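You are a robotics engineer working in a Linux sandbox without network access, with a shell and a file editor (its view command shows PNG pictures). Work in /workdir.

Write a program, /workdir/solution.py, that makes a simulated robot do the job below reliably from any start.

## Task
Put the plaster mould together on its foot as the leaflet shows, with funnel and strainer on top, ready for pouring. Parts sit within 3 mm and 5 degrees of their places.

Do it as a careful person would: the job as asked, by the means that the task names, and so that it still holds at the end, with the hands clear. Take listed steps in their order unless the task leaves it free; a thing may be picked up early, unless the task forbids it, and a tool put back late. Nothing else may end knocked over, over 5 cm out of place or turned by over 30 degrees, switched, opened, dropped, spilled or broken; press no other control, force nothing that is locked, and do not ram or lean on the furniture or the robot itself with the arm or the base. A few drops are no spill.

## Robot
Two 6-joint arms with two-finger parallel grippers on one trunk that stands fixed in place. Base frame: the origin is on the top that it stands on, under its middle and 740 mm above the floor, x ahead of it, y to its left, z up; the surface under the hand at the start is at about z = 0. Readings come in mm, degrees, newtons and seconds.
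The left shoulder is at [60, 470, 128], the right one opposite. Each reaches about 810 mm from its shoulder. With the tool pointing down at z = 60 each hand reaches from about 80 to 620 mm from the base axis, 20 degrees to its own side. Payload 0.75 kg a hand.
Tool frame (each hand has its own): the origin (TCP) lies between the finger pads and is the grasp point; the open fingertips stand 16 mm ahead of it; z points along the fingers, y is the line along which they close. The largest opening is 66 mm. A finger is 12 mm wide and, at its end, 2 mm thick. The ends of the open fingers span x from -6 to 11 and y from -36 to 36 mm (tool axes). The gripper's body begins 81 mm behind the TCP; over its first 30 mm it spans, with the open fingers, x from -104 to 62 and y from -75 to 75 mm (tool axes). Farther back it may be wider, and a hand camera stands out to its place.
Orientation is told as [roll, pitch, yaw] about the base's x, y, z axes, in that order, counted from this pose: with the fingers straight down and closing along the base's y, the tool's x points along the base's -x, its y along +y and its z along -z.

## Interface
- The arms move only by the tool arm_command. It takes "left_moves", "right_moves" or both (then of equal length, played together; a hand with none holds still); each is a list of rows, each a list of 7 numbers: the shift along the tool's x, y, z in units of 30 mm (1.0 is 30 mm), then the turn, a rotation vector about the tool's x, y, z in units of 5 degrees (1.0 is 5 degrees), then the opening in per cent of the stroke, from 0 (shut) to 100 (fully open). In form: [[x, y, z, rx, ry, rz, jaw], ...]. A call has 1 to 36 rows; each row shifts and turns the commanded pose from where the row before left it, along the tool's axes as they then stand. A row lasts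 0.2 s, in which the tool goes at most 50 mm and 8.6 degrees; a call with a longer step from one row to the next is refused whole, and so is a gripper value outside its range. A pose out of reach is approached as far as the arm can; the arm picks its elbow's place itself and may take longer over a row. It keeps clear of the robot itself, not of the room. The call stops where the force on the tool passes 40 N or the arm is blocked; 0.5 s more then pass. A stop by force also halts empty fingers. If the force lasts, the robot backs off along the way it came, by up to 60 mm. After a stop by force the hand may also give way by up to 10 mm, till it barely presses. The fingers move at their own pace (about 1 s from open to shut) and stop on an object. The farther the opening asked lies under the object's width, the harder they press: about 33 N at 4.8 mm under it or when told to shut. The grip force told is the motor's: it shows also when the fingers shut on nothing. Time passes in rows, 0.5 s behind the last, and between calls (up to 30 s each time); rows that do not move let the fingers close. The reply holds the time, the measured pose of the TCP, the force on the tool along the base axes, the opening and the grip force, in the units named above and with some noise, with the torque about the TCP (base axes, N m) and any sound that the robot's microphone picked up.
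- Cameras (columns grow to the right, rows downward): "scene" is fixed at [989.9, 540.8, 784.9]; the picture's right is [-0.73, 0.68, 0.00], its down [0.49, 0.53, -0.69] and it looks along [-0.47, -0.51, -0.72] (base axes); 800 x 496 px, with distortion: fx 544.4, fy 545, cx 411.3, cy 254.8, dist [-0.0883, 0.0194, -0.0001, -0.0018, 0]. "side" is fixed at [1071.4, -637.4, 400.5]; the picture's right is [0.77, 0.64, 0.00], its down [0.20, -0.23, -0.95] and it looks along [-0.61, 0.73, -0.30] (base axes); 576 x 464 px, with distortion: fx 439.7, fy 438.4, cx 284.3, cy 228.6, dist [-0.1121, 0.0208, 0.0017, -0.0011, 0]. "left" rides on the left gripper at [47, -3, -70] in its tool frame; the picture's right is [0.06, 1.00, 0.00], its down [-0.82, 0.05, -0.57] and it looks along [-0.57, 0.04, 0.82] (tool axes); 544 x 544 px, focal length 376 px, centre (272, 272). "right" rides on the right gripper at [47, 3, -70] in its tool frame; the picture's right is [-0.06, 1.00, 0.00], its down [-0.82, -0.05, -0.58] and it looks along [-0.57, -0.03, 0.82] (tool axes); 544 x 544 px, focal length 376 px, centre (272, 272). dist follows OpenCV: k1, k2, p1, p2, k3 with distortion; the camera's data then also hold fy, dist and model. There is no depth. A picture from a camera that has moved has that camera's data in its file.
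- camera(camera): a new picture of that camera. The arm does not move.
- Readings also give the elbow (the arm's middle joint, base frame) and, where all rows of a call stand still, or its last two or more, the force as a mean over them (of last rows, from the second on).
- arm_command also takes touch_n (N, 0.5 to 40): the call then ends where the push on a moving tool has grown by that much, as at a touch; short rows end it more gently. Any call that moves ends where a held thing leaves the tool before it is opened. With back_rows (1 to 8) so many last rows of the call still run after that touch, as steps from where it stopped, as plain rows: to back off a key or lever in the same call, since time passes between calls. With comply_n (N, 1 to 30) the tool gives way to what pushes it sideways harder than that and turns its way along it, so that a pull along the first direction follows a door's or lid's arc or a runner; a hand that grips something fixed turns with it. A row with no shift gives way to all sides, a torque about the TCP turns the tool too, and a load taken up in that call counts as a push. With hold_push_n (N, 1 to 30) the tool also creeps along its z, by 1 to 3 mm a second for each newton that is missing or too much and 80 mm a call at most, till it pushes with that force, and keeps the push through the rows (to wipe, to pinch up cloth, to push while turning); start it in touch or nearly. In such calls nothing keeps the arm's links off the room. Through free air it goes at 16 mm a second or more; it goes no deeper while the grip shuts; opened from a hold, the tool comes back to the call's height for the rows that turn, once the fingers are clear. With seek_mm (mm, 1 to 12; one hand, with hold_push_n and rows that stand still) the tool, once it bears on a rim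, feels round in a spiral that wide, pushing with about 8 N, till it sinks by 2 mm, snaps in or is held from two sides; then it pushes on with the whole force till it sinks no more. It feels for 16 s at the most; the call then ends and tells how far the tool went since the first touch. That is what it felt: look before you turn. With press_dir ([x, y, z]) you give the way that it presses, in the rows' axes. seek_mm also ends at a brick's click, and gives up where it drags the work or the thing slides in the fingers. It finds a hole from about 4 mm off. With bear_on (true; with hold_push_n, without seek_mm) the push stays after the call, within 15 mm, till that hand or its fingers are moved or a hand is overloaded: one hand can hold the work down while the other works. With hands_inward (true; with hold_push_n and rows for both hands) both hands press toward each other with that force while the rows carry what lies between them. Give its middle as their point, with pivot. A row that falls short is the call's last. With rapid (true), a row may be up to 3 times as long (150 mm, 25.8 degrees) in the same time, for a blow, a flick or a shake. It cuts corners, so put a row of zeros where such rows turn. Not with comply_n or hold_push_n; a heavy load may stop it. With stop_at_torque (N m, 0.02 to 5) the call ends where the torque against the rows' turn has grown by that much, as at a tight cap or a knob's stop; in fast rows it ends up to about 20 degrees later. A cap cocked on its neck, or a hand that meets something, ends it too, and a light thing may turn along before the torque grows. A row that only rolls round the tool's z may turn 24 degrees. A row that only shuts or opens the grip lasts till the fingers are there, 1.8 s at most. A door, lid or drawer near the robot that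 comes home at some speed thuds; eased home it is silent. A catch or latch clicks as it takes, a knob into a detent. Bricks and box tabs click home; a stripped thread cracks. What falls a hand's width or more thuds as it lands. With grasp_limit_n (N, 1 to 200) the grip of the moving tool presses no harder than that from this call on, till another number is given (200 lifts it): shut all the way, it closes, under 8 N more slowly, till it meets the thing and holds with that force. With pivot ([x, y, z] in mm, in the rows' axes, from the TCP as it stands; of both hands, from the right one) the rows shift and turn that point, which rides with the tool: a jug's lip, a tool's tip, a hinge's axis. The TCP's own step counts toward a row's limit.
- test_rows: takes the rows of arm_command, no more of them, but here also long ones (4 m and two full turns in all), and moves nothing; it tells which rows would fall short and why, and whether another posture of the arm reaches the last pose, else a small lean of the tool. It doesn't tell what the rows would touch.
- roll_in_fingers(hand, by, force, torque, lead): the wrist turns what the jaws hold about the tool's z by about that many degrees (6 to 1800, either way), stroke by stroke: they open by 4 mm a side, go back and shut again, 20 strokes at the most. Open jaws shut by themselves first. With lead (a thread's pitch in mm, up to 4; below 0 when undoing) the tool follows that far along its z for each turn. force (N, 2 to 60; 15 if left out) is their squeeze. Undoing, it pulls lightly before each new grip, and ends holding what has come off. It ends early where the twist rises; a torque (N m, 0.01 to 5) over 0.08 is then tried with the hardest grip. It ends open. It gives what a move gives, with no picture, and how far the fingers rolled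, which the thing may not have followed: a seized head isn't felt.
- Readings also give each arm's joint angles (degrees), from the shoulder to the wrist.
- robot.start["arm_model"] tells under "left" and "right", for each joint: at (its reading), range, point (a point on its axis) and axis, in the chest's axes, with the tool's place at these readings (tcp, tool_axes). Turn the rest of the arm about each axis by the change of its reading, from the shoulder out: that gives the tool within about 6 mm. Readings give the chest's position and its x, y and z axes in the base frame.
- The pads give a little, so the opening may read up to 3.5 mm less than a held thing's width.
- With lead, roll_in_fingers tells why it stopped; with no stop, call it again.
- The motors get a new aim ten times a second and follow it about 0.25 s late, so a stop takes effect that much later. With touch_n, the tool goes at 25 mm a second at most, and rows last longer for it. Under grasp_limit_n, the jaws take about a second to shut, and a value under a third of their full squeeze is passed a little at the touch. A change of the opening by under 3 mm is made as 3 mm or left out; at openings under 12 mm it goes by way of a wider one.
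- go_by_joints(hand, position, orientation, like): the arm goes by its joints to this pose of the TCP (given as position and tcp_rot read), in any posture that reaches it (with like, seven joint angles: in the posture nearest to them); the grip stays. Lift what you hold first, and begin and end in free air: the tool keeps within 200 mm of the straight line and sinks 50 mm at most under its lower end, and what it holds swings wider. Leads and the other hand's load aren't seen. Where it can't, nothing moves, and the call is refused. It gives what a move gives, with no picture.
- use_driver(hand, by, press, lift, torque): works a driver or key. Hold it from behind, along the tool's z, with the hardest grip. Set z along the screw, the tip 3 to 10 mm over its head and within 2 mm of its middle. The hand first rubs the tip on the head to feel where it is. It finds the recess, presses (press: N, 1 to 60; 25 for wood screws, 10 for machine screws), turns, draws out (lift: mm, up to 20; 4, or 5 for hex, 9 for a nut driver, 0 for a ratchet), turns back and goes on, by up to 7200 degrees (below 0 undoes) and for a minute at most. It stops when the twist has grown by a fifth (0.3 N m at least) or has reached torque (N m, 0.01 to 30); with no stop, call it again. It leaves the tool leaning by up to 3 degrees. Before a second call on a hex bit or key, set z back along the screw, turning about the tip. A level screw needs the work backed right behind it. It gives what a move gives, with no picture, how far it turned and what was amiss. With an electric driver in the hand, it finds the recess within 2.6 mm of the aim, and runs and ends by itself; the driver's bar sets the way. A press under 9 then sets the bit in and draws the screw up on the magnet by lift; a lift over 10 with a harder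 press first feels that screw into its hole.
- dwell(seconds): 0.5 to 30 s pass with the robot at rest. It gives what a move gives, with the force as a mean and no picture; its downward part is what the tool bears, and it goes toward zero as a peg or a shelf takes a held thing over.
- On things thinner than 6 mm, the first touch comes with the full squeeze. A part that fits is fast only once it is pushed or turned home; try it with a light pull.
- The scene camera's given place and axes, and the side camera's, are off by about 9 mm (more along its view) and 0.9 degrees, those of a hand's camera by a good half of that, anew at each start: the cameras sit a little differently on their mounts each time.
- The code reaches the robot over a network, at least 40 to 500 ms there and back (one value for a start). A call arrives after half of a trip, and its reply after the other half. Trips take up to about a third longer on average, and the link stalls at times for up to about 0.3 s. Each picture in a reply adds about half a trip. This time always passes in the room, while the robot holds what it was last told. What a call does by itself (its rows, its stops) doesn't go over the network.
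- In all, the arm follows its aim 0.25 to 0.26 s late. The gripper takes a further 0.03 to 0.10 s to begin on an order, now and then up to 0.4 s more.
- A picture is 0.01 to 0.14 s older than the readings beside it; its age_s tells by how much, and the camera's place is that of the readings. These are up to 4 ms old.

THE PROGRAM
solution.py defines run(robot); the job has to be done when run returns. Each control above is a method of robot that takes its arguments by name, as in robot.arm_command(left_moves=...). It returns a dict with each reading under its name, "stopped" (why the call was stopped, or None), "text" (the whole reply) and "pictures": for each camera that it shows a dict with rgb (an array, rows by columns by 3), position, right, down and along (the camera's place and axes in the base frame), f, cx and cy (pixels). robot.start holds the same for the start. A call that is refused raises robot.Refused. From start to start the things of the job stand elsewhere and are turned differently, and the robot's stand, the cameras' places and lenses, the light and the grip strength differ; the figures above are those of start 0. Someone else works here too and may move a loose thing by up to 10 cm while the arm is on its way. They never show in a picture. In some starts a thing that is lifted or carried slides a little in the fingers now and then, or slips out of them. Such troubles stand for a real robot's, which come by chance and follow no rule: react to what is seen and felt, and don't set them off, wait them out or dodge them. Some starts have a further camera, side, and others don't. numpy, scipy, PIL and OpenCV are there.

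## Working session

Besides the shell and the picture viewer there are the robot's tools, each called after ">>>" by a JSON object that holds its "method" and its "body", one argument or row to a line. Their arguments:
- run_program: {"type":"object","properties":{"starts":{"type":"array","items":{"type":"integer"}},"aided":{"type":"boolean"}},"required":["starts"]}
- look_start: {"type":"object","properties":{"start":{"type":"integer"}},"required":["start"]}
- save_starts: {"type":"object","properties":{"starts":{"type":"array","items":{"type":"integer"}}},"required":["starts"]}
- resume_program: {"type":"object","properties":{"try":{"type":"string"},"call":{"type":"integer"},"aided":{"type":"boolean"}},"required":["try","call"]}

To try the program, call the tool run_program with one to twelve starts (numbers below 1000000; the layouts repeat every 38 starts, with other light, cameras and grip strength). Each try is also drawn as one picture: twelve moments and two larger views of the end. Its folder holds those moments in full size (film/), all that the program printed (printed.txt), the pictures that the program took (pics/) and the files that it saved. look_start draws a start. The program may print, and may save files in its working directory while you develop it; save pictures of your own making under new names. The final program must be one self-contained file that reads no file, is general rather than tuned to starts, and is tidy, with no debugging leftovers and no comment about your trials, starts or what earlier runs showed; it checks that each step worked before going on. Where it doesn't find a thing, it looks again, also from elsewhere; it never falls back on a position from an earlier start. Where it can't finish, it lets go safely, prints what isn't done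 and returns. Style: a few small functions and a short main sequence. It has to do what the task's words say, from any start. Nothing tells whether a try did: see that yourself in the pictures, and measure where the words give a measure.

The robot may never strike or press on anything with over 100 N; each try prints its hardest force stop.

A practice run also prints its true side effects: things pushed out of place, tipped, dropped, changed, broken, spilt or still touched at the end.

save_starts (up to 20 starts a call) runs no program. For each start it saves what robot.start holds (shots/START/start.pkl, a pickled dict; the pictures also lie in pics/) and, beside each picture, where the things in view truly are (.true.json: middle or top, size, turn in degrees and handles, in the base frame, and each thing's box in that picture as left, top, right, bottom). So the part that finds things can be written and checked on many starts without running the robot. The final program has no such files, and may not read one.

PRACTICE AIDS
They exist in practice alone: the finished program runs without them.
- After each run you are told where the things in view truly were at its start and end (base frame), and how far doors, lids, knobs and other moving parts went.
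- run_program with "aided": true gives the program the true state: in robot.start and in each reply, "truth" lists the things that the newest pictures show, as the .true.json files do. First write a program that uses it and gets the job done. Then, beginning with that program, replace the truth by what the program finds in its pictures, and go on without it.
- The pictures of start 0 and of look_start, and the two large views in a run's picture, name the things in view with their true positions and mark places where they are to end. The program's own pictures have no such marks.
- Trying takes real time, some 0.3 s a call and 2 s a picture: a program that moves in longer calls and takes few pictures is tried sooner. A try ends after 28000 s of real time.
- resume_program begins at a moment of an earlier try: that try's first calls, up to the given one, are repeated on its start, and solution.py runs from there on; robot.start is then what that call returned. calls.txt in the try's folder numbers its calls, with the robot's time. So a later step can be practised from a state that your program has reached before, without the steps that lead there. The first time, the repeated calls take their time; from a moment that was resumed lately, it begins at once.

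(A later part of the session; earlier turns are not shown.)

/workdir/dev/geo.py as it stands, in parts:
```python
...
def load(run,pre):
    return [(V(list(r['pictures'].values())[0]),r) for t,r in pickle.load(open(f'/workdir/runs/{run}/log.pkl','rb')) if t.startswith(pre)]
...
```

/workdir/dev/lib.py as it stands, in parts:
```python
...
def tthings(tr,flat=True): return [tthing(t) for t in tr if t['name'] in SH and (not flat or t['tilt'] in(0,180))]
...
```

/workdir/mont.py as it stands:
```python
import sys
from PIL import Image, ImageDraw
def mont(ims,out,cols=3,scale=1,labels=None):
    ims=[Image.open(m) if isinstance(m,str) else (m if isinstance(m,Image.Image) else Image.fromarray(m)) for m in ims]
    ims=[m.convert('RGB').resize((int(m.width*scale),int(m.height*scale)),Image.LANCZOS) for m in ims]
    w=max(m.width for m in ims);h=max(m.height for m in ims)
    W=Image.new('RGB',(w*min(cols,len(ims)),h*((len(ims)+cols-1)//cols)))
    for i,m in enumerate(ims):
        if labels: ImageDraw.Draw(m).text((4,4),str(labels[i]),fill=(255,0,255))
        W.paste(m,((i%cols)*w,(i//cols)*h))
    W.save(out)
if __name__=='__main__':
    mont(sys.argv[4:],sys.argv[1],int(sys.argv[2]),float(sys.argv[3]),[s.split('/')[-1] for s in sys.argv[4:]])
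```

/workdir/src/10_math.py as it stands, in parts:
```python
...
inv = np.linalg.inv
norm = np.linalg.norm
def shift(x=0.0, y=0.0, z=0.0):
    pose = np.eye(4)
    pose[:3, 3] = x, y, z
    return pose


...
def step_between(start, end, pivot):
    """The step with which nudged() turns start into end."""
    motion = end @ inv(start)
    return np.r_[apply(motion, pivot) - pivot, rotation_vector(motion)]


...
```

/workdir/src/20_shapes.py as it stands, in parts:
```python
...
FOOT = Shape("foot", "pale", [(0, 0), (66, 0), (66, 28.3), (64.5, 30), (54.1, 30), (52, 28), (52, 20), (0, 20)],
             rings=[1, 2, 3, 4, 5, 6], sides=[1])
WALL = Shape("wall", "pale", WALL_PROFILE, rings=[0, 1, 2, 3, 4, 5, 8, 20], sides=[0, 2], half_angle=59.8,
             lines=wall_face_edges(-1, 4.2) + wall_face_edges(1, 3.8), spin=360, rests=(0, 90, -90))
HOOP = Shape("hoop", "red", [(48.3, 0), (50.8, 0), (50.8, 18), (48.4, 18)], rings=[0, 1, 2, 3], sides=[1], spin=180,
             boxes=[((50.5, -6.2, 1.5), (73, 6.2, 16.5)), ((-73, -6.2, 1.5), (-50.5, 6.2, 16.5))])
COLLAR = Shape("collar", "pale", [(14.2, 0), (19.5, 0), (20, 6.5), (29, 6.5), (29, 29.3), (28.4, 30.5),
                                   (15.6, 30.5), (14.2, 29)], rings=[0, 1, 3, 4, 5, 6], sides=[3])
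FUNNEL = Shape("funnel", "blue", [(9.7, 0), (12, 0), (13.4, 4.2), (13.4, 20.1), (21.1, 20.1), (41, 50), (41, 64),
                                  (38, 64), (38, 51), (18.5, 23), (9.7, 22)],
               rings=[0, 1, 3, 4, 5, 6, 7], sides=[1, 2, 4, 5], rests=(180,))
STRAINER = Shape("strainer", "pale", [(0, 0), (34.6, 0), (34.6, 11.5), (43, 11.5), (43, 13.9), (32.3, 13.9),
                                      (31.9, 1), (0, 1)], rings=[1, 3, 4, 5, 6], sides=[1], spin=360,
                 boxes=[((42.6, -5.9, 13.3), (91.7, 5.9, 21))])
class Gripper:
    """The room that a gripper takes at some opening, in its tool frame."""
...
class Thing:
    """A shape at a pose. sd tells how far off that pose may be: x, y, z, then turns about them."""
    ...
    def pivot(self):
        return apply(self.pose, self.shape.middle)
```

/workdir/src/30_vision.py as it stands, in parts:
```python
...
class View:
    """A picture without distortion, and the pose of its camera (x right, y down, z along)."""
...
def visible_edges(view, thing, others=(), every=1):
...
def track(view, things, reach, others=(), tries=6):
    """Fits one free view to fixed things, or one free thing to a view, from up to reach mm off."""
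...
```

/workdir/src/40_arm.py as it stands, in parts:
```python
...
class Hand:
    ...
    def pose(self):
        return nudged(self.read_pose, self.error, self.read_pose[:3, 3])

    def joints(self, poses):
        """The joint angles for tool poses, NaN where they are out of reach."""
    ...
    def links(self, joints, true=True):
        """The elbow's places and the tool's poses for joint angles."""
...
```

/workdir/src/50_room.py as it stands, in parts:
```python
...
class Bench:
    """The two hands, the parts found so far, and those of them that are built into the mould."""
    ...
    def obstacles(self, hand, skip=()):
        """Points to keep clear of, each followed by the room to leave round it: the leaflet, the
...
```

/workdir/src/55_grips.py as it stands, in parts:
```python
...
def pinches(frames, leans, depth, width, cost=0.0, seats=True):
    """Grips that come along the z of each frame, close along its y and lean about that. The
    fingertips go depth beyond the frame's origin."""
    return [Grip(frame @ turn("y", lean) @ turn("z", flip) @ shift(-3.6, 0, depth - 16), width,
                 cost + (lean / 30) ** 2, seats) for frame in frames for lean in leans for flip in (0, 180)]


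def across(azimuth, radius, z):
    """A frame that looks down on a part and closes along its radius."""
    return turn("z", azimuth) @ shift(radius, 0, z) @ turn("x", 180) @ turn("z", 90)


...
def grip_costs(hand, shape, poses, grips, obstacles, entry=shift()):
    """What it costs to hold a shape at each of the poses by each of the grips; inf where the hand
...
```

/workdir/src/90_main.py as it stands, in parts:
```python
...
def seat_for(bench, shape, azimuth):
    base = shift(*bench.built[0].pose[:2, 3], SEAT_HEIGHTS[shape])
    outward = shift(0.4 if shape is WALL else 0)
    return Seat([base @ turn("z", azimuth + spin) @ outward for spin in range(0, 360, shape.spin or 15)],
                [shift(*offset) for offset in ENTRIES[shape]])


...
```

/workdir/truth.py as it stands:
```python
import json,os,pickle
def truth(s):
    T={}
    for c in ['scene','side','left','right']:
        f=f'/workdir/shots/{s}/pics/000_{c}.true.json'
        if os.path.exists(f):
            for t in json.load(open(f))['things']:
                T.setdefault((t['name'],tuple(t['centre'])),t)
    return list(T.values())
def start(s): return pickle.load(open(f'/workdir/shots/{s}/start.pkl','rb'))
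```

View /workdir/v/a.png

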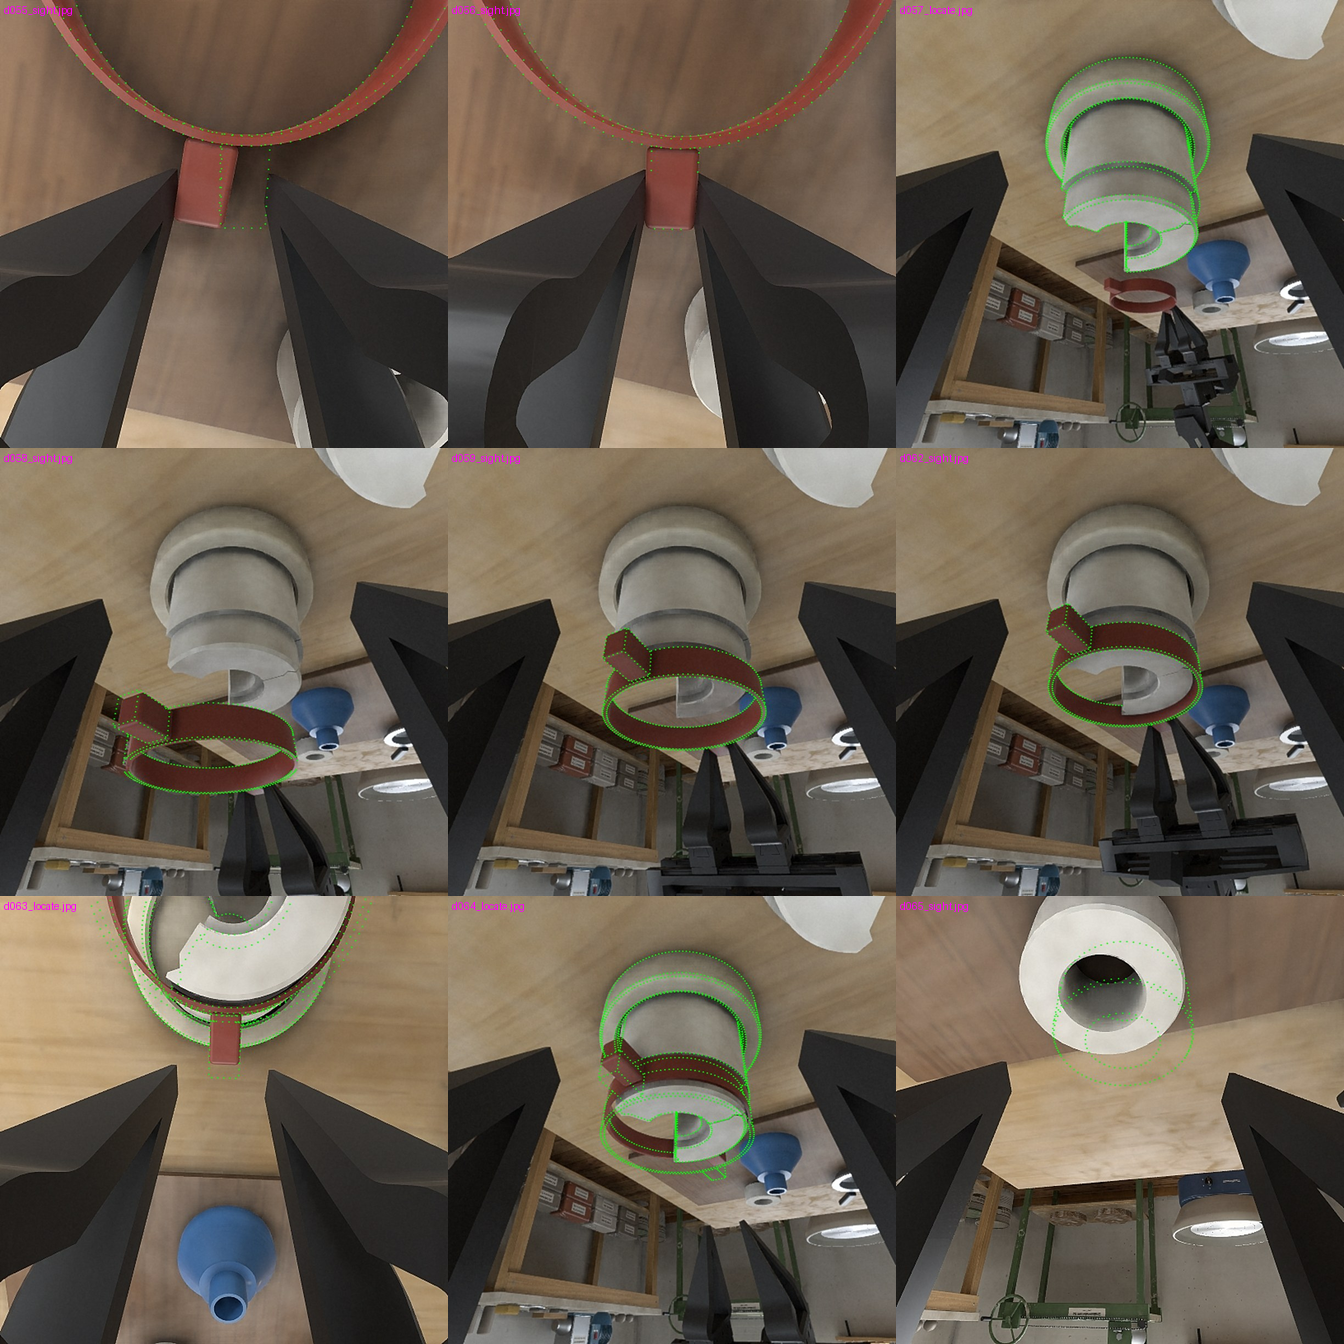

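```bash
cd /workdir/dev
cat > t10.py <<'E'
from lib import *
exec(open('../src/90_main.py').read())
class Rb: pass
rb=Rb();rb.start=start(10);b=Bench(rb)
for fy in (-60,-10,40,90):
  foot=Thing(FOOT,shift(470,fy,0));b.things=[foot];b.built=[foot];b.middle=fy
  for az in (120,240,0):
    seat=seat_for(b,WALL,az);G=pinches([across(a,30.6,83) for a in range(-40,41,10)],range(-45,46,5),9,32)
    for h in b.hands:
      ob=b.obstacles(None)
      c=grip_costs(h,WALL,seat.poses,G,ob,seat.entry[0])[0].reshape(9,-1,2)
      c0=grip_costs(h,WALL,seat.poses,G,ob[:1],shift())[0].reshape(9,-1,2)
      L=np.arange(-45,46,5)
      f=lambda c:' '.join('%4s'%(min(L[np.isfinite(c[i]).any(1)],key=abs) if np.isfinite(c[i]).any() else '.') for i in range(9))
      print(fy,az,h.side[0],f(c),'|',f(c0))
    w=Thing(WALL,seat.poses[0]);b.things.append(w);b.built.append(w)
E
python t10.py
```

```text
-60 120 l   35   40    .    .    .    .    .    .  -45 |   35   40    .    .    .    .    .    .  -45
-60 120 r   30   25   20   15   15   15   10   10    5 |   25   20   15   10   10   10   10    5    5
-60 240 l    .    .    .    .    .    .    .    .    . |  -30  -30  -35  -35  -40  -45    .    .    .
-60 240 r    0    0    0    0    0    0    0   -5   -5 |    0    0    0    0    0    0    0   -5   -5
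-60 0 l    .    .    .    .    .    .    .    .    . |    .    .    .    .    .   40   35   30   30
-60 0 r  -15  -15  -20    .    .    .    .    .    . |  -10  -10  -10  -15  -20  -25  -35    .    .
-10 120 l   20   20   25    .    .    .    .  -35  -25 |   20   20   25   35    .    .    .  -35  -25
-10 120 r    .    .   35   30   25   20   20   20   20 |    .   35   30   25   20   20   20   15   15
-10 240 l  -20  -25  -25    .    .    .    .    .    . |  -20  -20  -20  -20  -25  -30  -35  -45    .
-10 240 r   20   25    .    .    .  -20  -15  -15  -15 |   20   25    .    .  -40  -20  -15  -15  -15
-10 0 l    .    .    .    .    .    .    .    .    . |    .    .    .   45   35   30   25   25   25
-10 0 r  -25    .  -30    .    .    .    .    .    . |  -20  -20  -20  -25  -30  -40    .    .    .
40 120 l   10   10   10   10   10    .  -25  -10  -10 |   10   10   10   10   10    .  -25  -10  -10
40 120 r    .    .    .   45   40   35   35   30   30 |    .    .   45   35   30   30   30   25   25
40 240 l  -10  -15  -15  -15  -15  -20  -25    .    . |  -10  -10  -10  -15  -15  -15  -20  -25  -30
40 240 r   35    .    .    .    .    .    .    .  -30 |   35    .    .    .    .    .  -40  -30  -25
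40 0 l    .    .    .    .    .    .   25   20   20 |    .    .   45   30   25   20   15   15   15
40 0 r    .    .    .    .    .    .    .    .    . |  -30  -30  -30  -35  -45    .    .    .    .
90 120 l    0    0    0    0    0    0    0    0    0 |    0    0    0    0    0    0    0    0    0
90 120 r    .    .    .    .    .   45   45   45   40 |    .    .    .    .   45   40   40   40   35
90 240 l    0   -5   -5   -5   -5  -10  -10  -15  -20 |    0    0   -5   -5   -5   -5  -10  -10  -15
90 240 r    .    .    .    .    .    .    .    .    . |    .    .    .    .    .    .    .    .  -45
90 0 l    .    .    .    .   20   20   15   10   10 |    .    .   25   15   10   10    5    5    5
90 0 r    .    .    .    .    .    .    .    .    . |  -40  -40  -40    .    .    .    .    .    .
```

```bash
cd /workdir/dev && ls ../runs/012_start10/pics | head -5; cat >> lib.py <<'E'
def load_log(run):
    return pickle.load(open(f'/workdir/runs/{run}/log.pkl','rb'))
def log_view(run,e):
    f=glob.glob(f'/workdir/runs/{run}/pics/*_{e["side"]}.png'); f={int(x.split('/')[-1].split('_')[0]):x for x in f}
    v=View(dict(e['meta'],rgb=cv2.imread(f[e['n']])[...,::-1])); v.pose=e['pose'];v.read_pose=e['read'];v.lever=e['lever'];v.number=e['n']
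    v.blockers=[Thing(Gripper(w,m),p) for w,m,p in e['blockers']]; return v
SHAPES={s.name:s for s in (FOOT,WALL,HOOP,COLLAR,FUNNEL,STRAINER)}
E
python - <<'E'
from lib import *
L=load_log('012_start10');print([(e['n'],e['call']) for e in L[:6]]);print(L[5]['truth'][:2])
E
```

```text
000_left.json
000_left.png
000_right.json
000_right.png
000_scene.json
[(1, 3), (2, 5), (3, 8), (4, 11), (5, 15), (6, 17)]
[{'name': 'mould foot', 'centre': [470.0, -10.0, 15.0], 'size': [132.0, 132.0, 30.0], 'yaw': 90.0, 'tilt': 0, 'foot_top_z': [0.0, 30.0]}, {'name': 'mould wall', 'centre': [591.0, -352.0, 55.0], 'size': [76.0, 50.0, 90.0], 'yaw': 105.0, 'tilt': 0, 'foot_top_z': [10.0, 100.0]}]
```

```bash
cd /workdir/dev && cat > t11.py <<'E'
from lib import *
class Rb: pass
rb=Rb();rb.start=start(10);b=Bench(rb);H={h.side:h for h in b.hands}
out=[]
for run in sys.argv[1:]:
  for e in load_log(run):
    v=log_view(run,e);h=H[e['side']]
    T=[t for t in tthings(e['truth']) if t.shape is not STRAINER and (abs(t.pivot[2]-np.array([15,19,25,42,45,55,65,95])).min()<0.1)]
    # start from the pose that makes the estimated things coincide with the true ones
    est=[Thing(SHAPES[n],p) for n,p,*_ in e['things']]
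    vis=[(len(visible_edges(v,t,est))/norm(t.pivot-v.pose[:3,3]),t) for t in est]
    if not vis or not T: continue
    t=max(vis,key=lambda x:x[0])[1];c=[u for u in T if u.shape is t.shape and norm(u.pivot-t.pivot)<40]
    if not c: continue
    v.pose=shift(*(c[0].pivot-t.pivot))@v.pose
    v.sd=np.array([8,8,8,4,4,4.]);sc=track(v,T,30,tries=12)
    rp=v.read_pose;err=step_between(rp,v.pose@inv(h.mount),rp[:3,3]);q=h.joints(rp)
    if sc>0.6: out.append((run,e['n'],e['side'],q,err,rp));print(e['n'],e['side'][0],'%.2f'%sc,len(T),np.round(q).astype(int),np.round(err,1))
pickle.dump(out,open('err.pkl','wb'))
E
python t11.py 012_start10
```

```text
Traceback (most recent call last):
  File "/workdir/dev/t11.py", line 7, in <module>
    v=log_view(run,e);h=H[e['side']]
  File "/workdir/dev/lib.py", line 26, in log_view
    v=View(dict(e['meta'],rgb=cv2.imread(f[e['n']])[...,::-1])); v.pose=e['pose'];v.read_pose=e['read'];v.lever=e['lever'];v.number=e['n']
                                         ~^^^^^^^^
KeyError: 1
```

```bash
cd /workdir/dev && ls ../runs/012_start10/pics | sed -n '7,16p'; ls ../runs/012_start10/pics | wc -l;  ls ../runs/012_start10/pics | tail -3; du -sh ../runs/012_start10; df -h /workdir | tail -1
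```

```text
000_side.json
000_side.png
004_right.json
004_right.png
007_right.json
007_right.png
011_left.json
011_left.png
015_right.json
015_right.png
138
278_right.png
280_left.json
280_left.png
39M	../runs/012_start10
/dev/vda        252G  2.1G   80G   3% /
```

```bash
cd /workdir/dev && python - <<'E'
s=open('lib.py').read()
s=s.replace("""f=glob.glob(f'/workdir/runs/{run}/pics/*_{e["side"]}.png'); f={int(x.split('/')[-1].split('_')[0]):x for x in f}""","""f=[None]+sorted([x for x in glob.glob(f'/workdir/runs/{run}/pics/*.png') if '/000_' not in x],key=lambda x:int(x.split('/')[-1].split('_')[0]))""")
open('lib.py','w').write(s)
E
python t11.py 012_start10
```

```text
2 r 0.82 7 [  38  -13   90  -23   72 -144] [-3.8  7.4  4.2 -0.6 -2.4  1.4]
3 l 0.82 7 [-40 -15  95  26  69 140] [-0.5 -7.5  8.6  2.1 -4.3 -0.4]
4 r 0.79 7 [24 28 66  2 87 46] [-1.9  4.7 -1.3 -0.2 -2.3  1.2]
5 r 0.78 7 [25 29 67  2 86 46] [-1.9  4.8 -1.3 -0.2 -2.3  1.3]
6 r 0.76 7 [25 30 71  2 81 46] [-2.   4.8 -1.5 -0.2 -2.3  1.3]
8 r 0.77 7 [ 61  32  64 -21  97 120] [-4.5  8.2 -2.4  0.7 -1.9  2. ]
9 r 0.78 7 [ 60  33  67 -22  95 121] [-4.5  8.  -2.3  0.7 -1.8  2.1]
13 l 0.62 6 [ -18   53   43  -69   77 -160] [ -3.9 -14.1 -15.    4.5  -1.7  -2.2]
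14 l 0.66 6 [ -18   53   43  -69   77 -160] [ -7.7  -9.9 -14.4   4.6  -1.6   0. ]
15 l 0.66 6 [ -18   53   43  -69   77 -160] [ -7.7  -9.8 -14.5   4.6  -1.7   0. ]
16 l 0.66 6 [ -18   53   43  -69   77 -160] [ -7.7 -10.  -14.7   4.6  -1.6  -0. ]
17 l 0.67 6 [ -18   53   43  -69   77 -160] [ -7.5 -10.  -14.7   4.6  -1.6  -0. ]
18 l 0.66 6 [ -18   53   43  -69   77 -160] [ -7.6 -10.  -14.7   4.6  -1.6  -0. ]
19 l 0.76 7 [ -18   53   43  -69   77 -160] [ -8.6  -9.9 -15.1   4.4  -1.9   0.1]
20 l 0.77 7 [ -18   53   43  -69   77 -160] [ -8.  -10.2 -15.3   4.5  -1.6   0. ]
21 r 0.79 7 [ 54  39  50 -11  69  31] [-6.   9.1  0.5  0.4 -2.2  1.5]
22 r 0.82 7 [ 23  23  80  -5 105 166] [-2.2  3.6 -3.3 -0.3 -2.4  1.7]
23 r 0.81 7 [ 23  22  84  -5 103 166] [-2.   3.6 -3.5 -0.3 -2.3  1.7]
24 r 0.78 7 [ 22  21  90  -5  97 166] [-1.7  3.  -3.3 -0.3 -2.3  1.8]
26 r 0.64 7 [ 37  15  92  30  67 -80] [-2.7  5.7 -2.7 -0.4 -2.2  0.8]
27 r 0.67 7 [ 38  18  91  30  67 -84] [-2.8  5.5 -3.  -0.6 -2.2  0.8]
28 r 0.64 7 [ 40  21  92  31  63 -85] [-2.9  5.3 -3.2 -0.6 -2.2  0.9]
30 l 0.77 6 [ -26   33   81  -78   51 -145] [-11.3  -9.1 -12.8   4.2  -1.9  -1.1]
31 l 0.77 6 [ -26   32   81  -78   51 -145] [-11.3  -9.2 -12.7   4.2  -1.9  -1.1]
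32 l 0.72 6 [ -26   32   81  -78   51 -145] [-11.6  -9.2 -12.8   4.3  -2.   -1.1]
33 l 0.71 6 [ -26   32   81  -78   51 -145] [-11.5  -9.3 -12.8   4.3  -2.   -1.1]
34 l 0.73 7 [ -26   32   81  -78   51 -145] [-11.1  -9.2 -13.    4.2  -1.9  -1.1]
35 l 0.75 7 [ -26   32   81  -78   51 -145] [-10.9  -9.3 -12.8   4.2  -1.9  -1.1]
36 r 0.78 7 [ 55  48  32 -22  95  68] [-5.4  8.2 -0.2  0.4 -2.1  1.4]
37 r 0.84 7 [  8  38  51   9  89 116] [-1.   3.7 -0.7 -1.7 -1.   0.9]
38 r 0.80 7 [  8  37  54  11  86 113] [-1.5  3.1 -0.6 -1.2 -2.2  0.9]
39 r 0.73 7 [  8  39  56  11  83 113] [-1.9  3.1 -1.  -0.2 -1.5  0.9]
41 r 0.65 7 [ 49  23  74   1  83 -39] [-3.7  7.4 -1.5  0.4 -1.9  1.3]
42 r 0.61 7 [ 49  24  76   1  81 -40] [-3.9  7.1 -1.8  0.3 -1.9  1.3]
45 r 0.65 7 [ 49  23  75   1  82 -39] [-4.   6.7 -1.7  0.4 -1.9  1.4]
46 r 0.62 7 [ 49  25  76   1  81 -40] [-4.1  6.5 -1.7  0.4 -1.9  1.4]
49 r 0.66 7 [ 49  23  75   1  83 -39] [-3.7  6.8 -2.   0.4 -1.9  1.4]
50 r 0.62 7 [ 49  24  77   1  81 -40] [-3.7  6.7 -1.9  0.4 -1.9  1.4]
51 r 0.61 7 [ 49  26  80   1  76 -40] [-3.8  7.  -2.2  0.4 -2.   1.5]
53 l 0.73 7 [  -7   37   67  -23   71 -107] [-3.  -1.4 -6.5  3.9 -2.2 -0.9]
54 l 0.67 7 [  -8   35   74  -23   67 -107] [-2.5 -1.3 -6.4  3.7 -1.8 -1.2]
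57 r 0.66 6 [ 42  15  82   7  65 -23] [-3.5  6.8  0.7  0.1 -2.1  1.2]
63 l 0.73 7 [ -36   35   52  -22   81 -125] [-1.7 -5.6 -6.2  2.7 -4.   0.3]
64 r 0.66 7 [ 42  15  83   7  65 -23] [-4.2  6.9  0.6  0.  -2.3  1.1]
```

```bash
cd /workdir/dev && cat > t12.py <<'E'
from lib import *
from scipy.optimize import least_squares
class Rb: pass
rb=Rb();rb.start=start(10);b=Bench(rb);H={h.side:h for h in b.hands}
D=pickle.load(open('err.pkl','rb'))
for side,h in H.items():
    d=[x for x in D if x[2]==side]
    keep=[0]+[i for i in range(1,len(d)) if abs(d[i][3]-d[i-1][3]).max()>5 ]
    d=[d[min(i+1,len(d)-1)] if abs(d[min(i+1,len(d)-1)][3]-d[i][3]).max()<5 else d[i] for i in keep]
    Q=np.array([x[3] for x in d]);E=np.array([x[4] for x in d]);P=h.links(Q)[1]
    W=np.array([1,1,1,3,3,3])
    def tq(Q):
        el,P=h.links(Q);com=P[:,:3,3]-110*P[:,:3,2];J=[]
        for k in range(6):
            dq=np.zeros(6);dq[k]=0.01;e2,P2=h.links(Q+dq);c2=P2[:,:3,3]-110*P2[:,:3,2]
            J.append(-((c2[:,2]-com[:,2])*1+ (e2[:,2]-el[:,2])*0.7)/np.radians(0.01)/500)
        return np.array(J).T
    G=tq(Q)
    def res(x,mode):
        dq=x[:6]+(G*x[6:12] if mode>=1 else 0)
        P2=h.links(Q+dq)[1]
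        e=np.array([step_between(a,c,a[:3,3]) for a,c in zip(P,P2)])
        if mode>=2: e[:,:3]+=x[12:15]
        return np.r_[((e-E)*W).ravel(),0.2*x[:12],0.2*x[12:]]
    print(side,len(d),'const',(E-E.mean(0)).std(0))
    for mode in (0,1,2):
        r=least_squares(res,np.zeros(15),args=(mode,));R=r.fun[:-15].reshape(-1,6)/W
        print(mode,r.x,'rms',np.sqrt((R**2).mean(0)))
E
python t12.py
```

```text
left 6 const [3.79 3.42 7.42 0.85 1.07 0.56]
0 [-1.95 -0.54  1.07  4.53 -2.24 -1.14  0.    0.    0.    0.    0.    0.    0.    0.    0.  ] rms [1.83 2.07 1.25 0.3  0.49 0.46]
1 [-1.95 -0.53  5.05  4.33 -2.29 -1.12 -0.   -0.03 -6.32  2.79  3.18  0.    0.    0.    0.  ] rms [1.38 1.84 0.93 0.4  0.43 0.46]
2 [-1.15  0.6   0.05  4.43 -1.68 -0.78  0.   -0.22 -0.87  0.73  1.03 -0.   -8.24 -4.67 -1.37] rms [0.52 0.41 0.54 0.3  0.19 0.1 ]
right 11 const [1.48 2.07 2.16 0.53 0.18 0.36]
0 [ 1.3  -0.7   1.36 -1.31 -2.24  0.15  0.    0.    0.    0.    0.    0.    0.    0.    0.  ] rms [1.56 1.97 1.52 0.2  0.3  0.19]
1 [ 1.31 -1.54  2.4  -1.34 -2.27  0.16  0.    0.66 -1.7   2.23  1.79  0.    0.    0.    0.  ] rms [1.22 2.05 0.66 0.27 0.28 0.18]
2 [ 0.61  0.08 -0.26 -1.36 -1.87 -0.52 -0.    0.12  0.21  0.31  0.02  0.   -8.14  1.62 -0.33] rms [0.41 0.51 0.69 0.16 0.19 0.08]
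```

```bash
cd /workdir/dev
cat > t13.py <<'E'
from lib import *
class Rb: pass
rb=Rb();rb.start=start(10);b=Bench(rb);H={h.side:h for h in b.hands}
M=pickle.load(open('../runs/012_start10/moves.pkl','rb'))
np.set_printoptions(precision=2,floatmode='fixed',sign=' ')
for side,h in H.items():
    m=[x for x in M if x['side']==side]
    c=np.array([h.joints(x['aim']) for x in m]);q=np.array([h.joints(x['read']) for x in m])
    dq=np.diff(q,axis=0);lag=(q-c)[1:]
    print(side,len(m))
    for j in range(6):
        print(' j',j+1,*['%s n%d %.2f sd %.2f |'%(n,k.sum(),np.median(lag[k,j]),1.48*np.median(abs(lag[k,j]-np.median(lag[k,j])))) for n,k in (('big+',dq[:,j]>2),('+',(dq[:,j]>0.12)&(dq[:,j]<2)),('0',abs(dq[:,j])<0.12),('-',(dq[:,j]<-0.12)&(dq[:,j]>-2)),('big-',dq[:,j]<-2)) if k.any()])
    if side=='right':
        for i in range(1,len(m)):
            if 43<=m[i]['call']<=71: print(m[i]['call'],'dc',c[i]-c[i-1],'dq',q[i]-q[i-1],'lag',q[i]-c[i])
E
python t13.py
```

```text
left 29
 j 1 big+ n3 0.00 sd 0.04 | + n6 -0.10 sd 0.11 | 0 n10 -0.16 sd 0.13 | - n7 0.16 sd 0.17 | big- n2 0.05 sd 0.26 |
 j 2 big+ n4 -0.28 sd 0.11 | + n4 0.02 sd 0.22 | 0 n9 1.55 sd 0.24 | - n8 1.48 sd 0.22 | big- n3 1.45 sd 0.33 |
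 j 3 big+ n6 -0.31 sd 0.12 | + n3 -0.12 sd 0.02 | 0 n4 -0.13 sd 0.26 | - n11 0.07 sd 0.55 | big- n4 0.03 sd 0.15 |
 j 4 big+ n3 -0.67 sd 0.29 | + n5 -0.34 sd 0.87 | 0 n13 0.32 sd 0.20 | - n3 0.22 sd 0.11 | big- n4 0.16 sd 0.47 |
 j 5 big+ n5 -0.01 sd 0.09 | + n11 0.19 sd 0.13 | 0 n3 0.76 sd 0.24 | - n2 -0.06 sd 0.32 | big- n7 0.12 sd 0.14 |
 j 6 big+ n6 0.04 sd 0.22 | + n2 -0.13 sd 0.01 | 0 n10 -0.00 sd 0.29 | - n7 0.08 sd 0.49 | big- n3 0.05 sd 0.16 |
right 116
 j 1 big+ n5 -0.04 sd 0.13 | + n20 -0.13 sd 0.15 | 0 n53 -0.09 sd 0.21 | - n28 0.01 sd 0.13 | big- n9 0.02 sd 0.08 |
 j 2 big+ n9 -0.48 sd 0.42 | + n33 -0.46 sd 0.15 | 0 n32 1.10 sd 0.85 | - n27 1.13 sd 0.45 | big- n14 0.94 sd 0.32 |
 j 3 big+ n23 -0.28 sd 0.31 | + n41 -0.29 sd 0.17 | 0 n16 0.06 sd 0.41 | - n17 0.40 sd 0.54 | big- n18 0.67 sd 0.42 |
 j 4 big+ n11 0.10 sd 0.27 | + n28 0.00 sd 0.21 | 0 n55 0.23 sd 0.11 | - n17 0.18 sd 0.20 | big- n4 0.05 sd 0.11 |
 j 5 big+ n24 -0.21 sd 0.20 | + n13 0.26 sd 0.58 | 0 n16 0.08 sd 0.50 | - n36 0.36 sd 0.35 | big- n26 0.17 sd 0.20 |
 j 6 big+ n8 -0.28 sd 0.31 | + n24 -0.14 sd 0.24 | 0 n44 -0.19 sd 0.11 | - n31 -0.06 sd 0.18 | big- n8 -0.05 sd 0.32 |
43 dc [ -2.89  14.87 -27.18  11.88 -24.33 -89.61] dq [ -2.72  13.81 -28.27  11.71 -23.19 -89.74] lag [ 0.05  0.36 -0.58  0.02  0.90 -0.04]
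44 dc [ 0.27 -1.64  0.53 -0.30  0.01  0.00] dq [ 0.02 -0.11  0.73  0.05 -0.43 -0.07] lag [-0.20  1.90 -0.38  0.37  0.46 -0.10]
45 dc [-0.12  0.29 -1.83  0.08  1.47 -0.19] dq [ 0.06 -0.03 -1.05 -0.18  1.31 -0.07] lag [-0.02  1.58  0.40  0.12  0.31  0.02]
46 dc [-0.20  0.42 -0.39  0.26  0.00 -0.07] dq [-0.04  0.05 -1.25  0.20  0.52 -0.14] lag [ 0.15  1.21 -0.46  0.06  0.83 -0.06]
47 dc [ 0.01 -0.06  0.66 -0.24 -0.60  0.09] dq [-0.15  0.02 -0.17  0.07  0.01 -0.10] lag [-0.01  1.28 -1.29  0.37  1.43 -0.25]
49 dc [-3.31 -3.86  9.85  2.95 -5.93  0.56] dq [-3.03 -3.72 10.64  2.69 -7.08  0.71] lag [ 0.26  1.42 -0.51  0.10  0.29 -0.10]
50 dc [-0.15 -0.28  0.27 -0.23  0.50 -0.26] dq [-0.21 -0.27  0.42  0.00  0.21 -0.24] lag [ 0.20  1.44 -0.35  0.34  0.01 -0.08]
51 dc [ 0.29  0.06 -0.92  0.03  0.31  0.04] dq [-0.19  0.03 -0.48 -0.09  0.98 -0.06] lag [-0.27  1.41  0.09  0.22  0.68 -0.18]
52 dc [ 0.13  0.33 -0.13 -0.04 -0.13  0.09] dq [ 0.12 -0.08 -0.28  0.03 -0.37  0.18] lag [-0.29  1.00 -0.06  0.29  0.45 -0.09]
54 dc [ 1.44  5.11 -7.21 -3.38  4.78  1.31] dq [ 1.61  3.91 -6.61 -3.55  4.38  1.48] lag [-0.13 -0.20  0.55  0.12  0.04  0.09]
55 dc [-0.34 -1.55 -0.09  0.36  0.02 -0.26] dq [-0.29  0.07 -1.01  0.31  0.54 -0.27] lag [-0.07  1.42 -0.37  0.07  0.56  0.07]
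56 dc [ 0.38 -0.15  0.35 -0.35 -0.17  0.22] dq [ 0.31 -0.06  0.05 -0.24  0.15 -0.00] lag [-0.14  1.52 -0.67  0.18  0.89 -0.15]
57 dc [-0.37 -0.08  0.23  0.02 -0.17 -0.04] dq [-0.25  0.02 -0.05  0.06 -0.12 -0.08] lag [-0.02  1.61 -0.95  0.22  0.94 -0.19]
59 dc [-0.84 -0.96  2.26  0.65 -1.37 -0.84] dq [-0.69 -0.30  2.00  0.22 -1.26 -0.57] lag [ 0.13  2.27 -1.21 -0.20  1.05  0.08]
60 dc [-0.04 -0.13 -0.30  0.05  0.41 -0.12] dq [-0.11 -0.44  0.26  0.35  0.11 -0.16] lag [ 0.05  1.95 -0.65  0.10  0.74  0.04]
61 dc [ 0.16  0.07 -0.37 -0.26  0.28  0.00] dq [ 0.03 -0.05  0.02 -0.08 -0.04 -0.14] lag [-0.08  1.83 -0.26  0.29  0.42 -0.10]
62 dc [-0.17  0.06 -0.29  0.03  0.22 -0.08] dq [ 0.00 -0.03 -0.57  0.04  0.71 -0.21] lag [ 0.09  1.75 -0.54  0.30  0.91 -0.23]
64 dc [ 0.18  0.16 -0.22  0.03  0.01  0.06] dq [ 0.02 -0.09  0.08 -0.06 -0.07  0.03] lag [-0.07  1.49 -0.25  0.21  0.82 -0.26]
65 dc [-0.09  0.17 -0.14  0.00 -0.03 -0.00] dq [-0.06 -0.02 -0.06  0.12  0.01 -0.11] lag [-0.04  1.30 -0.16  0.33  0.86 -0.37]
66 dc [ 0.17  0.15 -0.05 -0.01 -0.10  0.03] dq [ 0.03  0.04 -0.18 -0.02 -0.07 -0.00] lag [-0.19  1.19 -0.30  0.32  0.89 -0.40]
67 dc [-0.00 -0.01  0.33 -0.02 -0.32  0.06] dq [ 0.08 -0.11  0.34 -0.16 -0.62  0.34] lag [-0.11  1.09 -0.29  0.19  0.59 -0.13]
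69 dc [-0.23 -0.21  0.57 -0.13 -0.28  0.13] dq [-0.01 -0.06  0.69 -0.04 -0.50  0.03] lag [ 0.11  1.24 -0.17  0.28  0.36 -0.24]
71 dc [-0.08 -0.00  3.10 -0.19 -3.04  0.58] dq [-0.19 -0.13  2.88 -0.01 -2.80  0.22] lag [-0.00  1.11 -0.40  0.46  0.60 -0.60]
```

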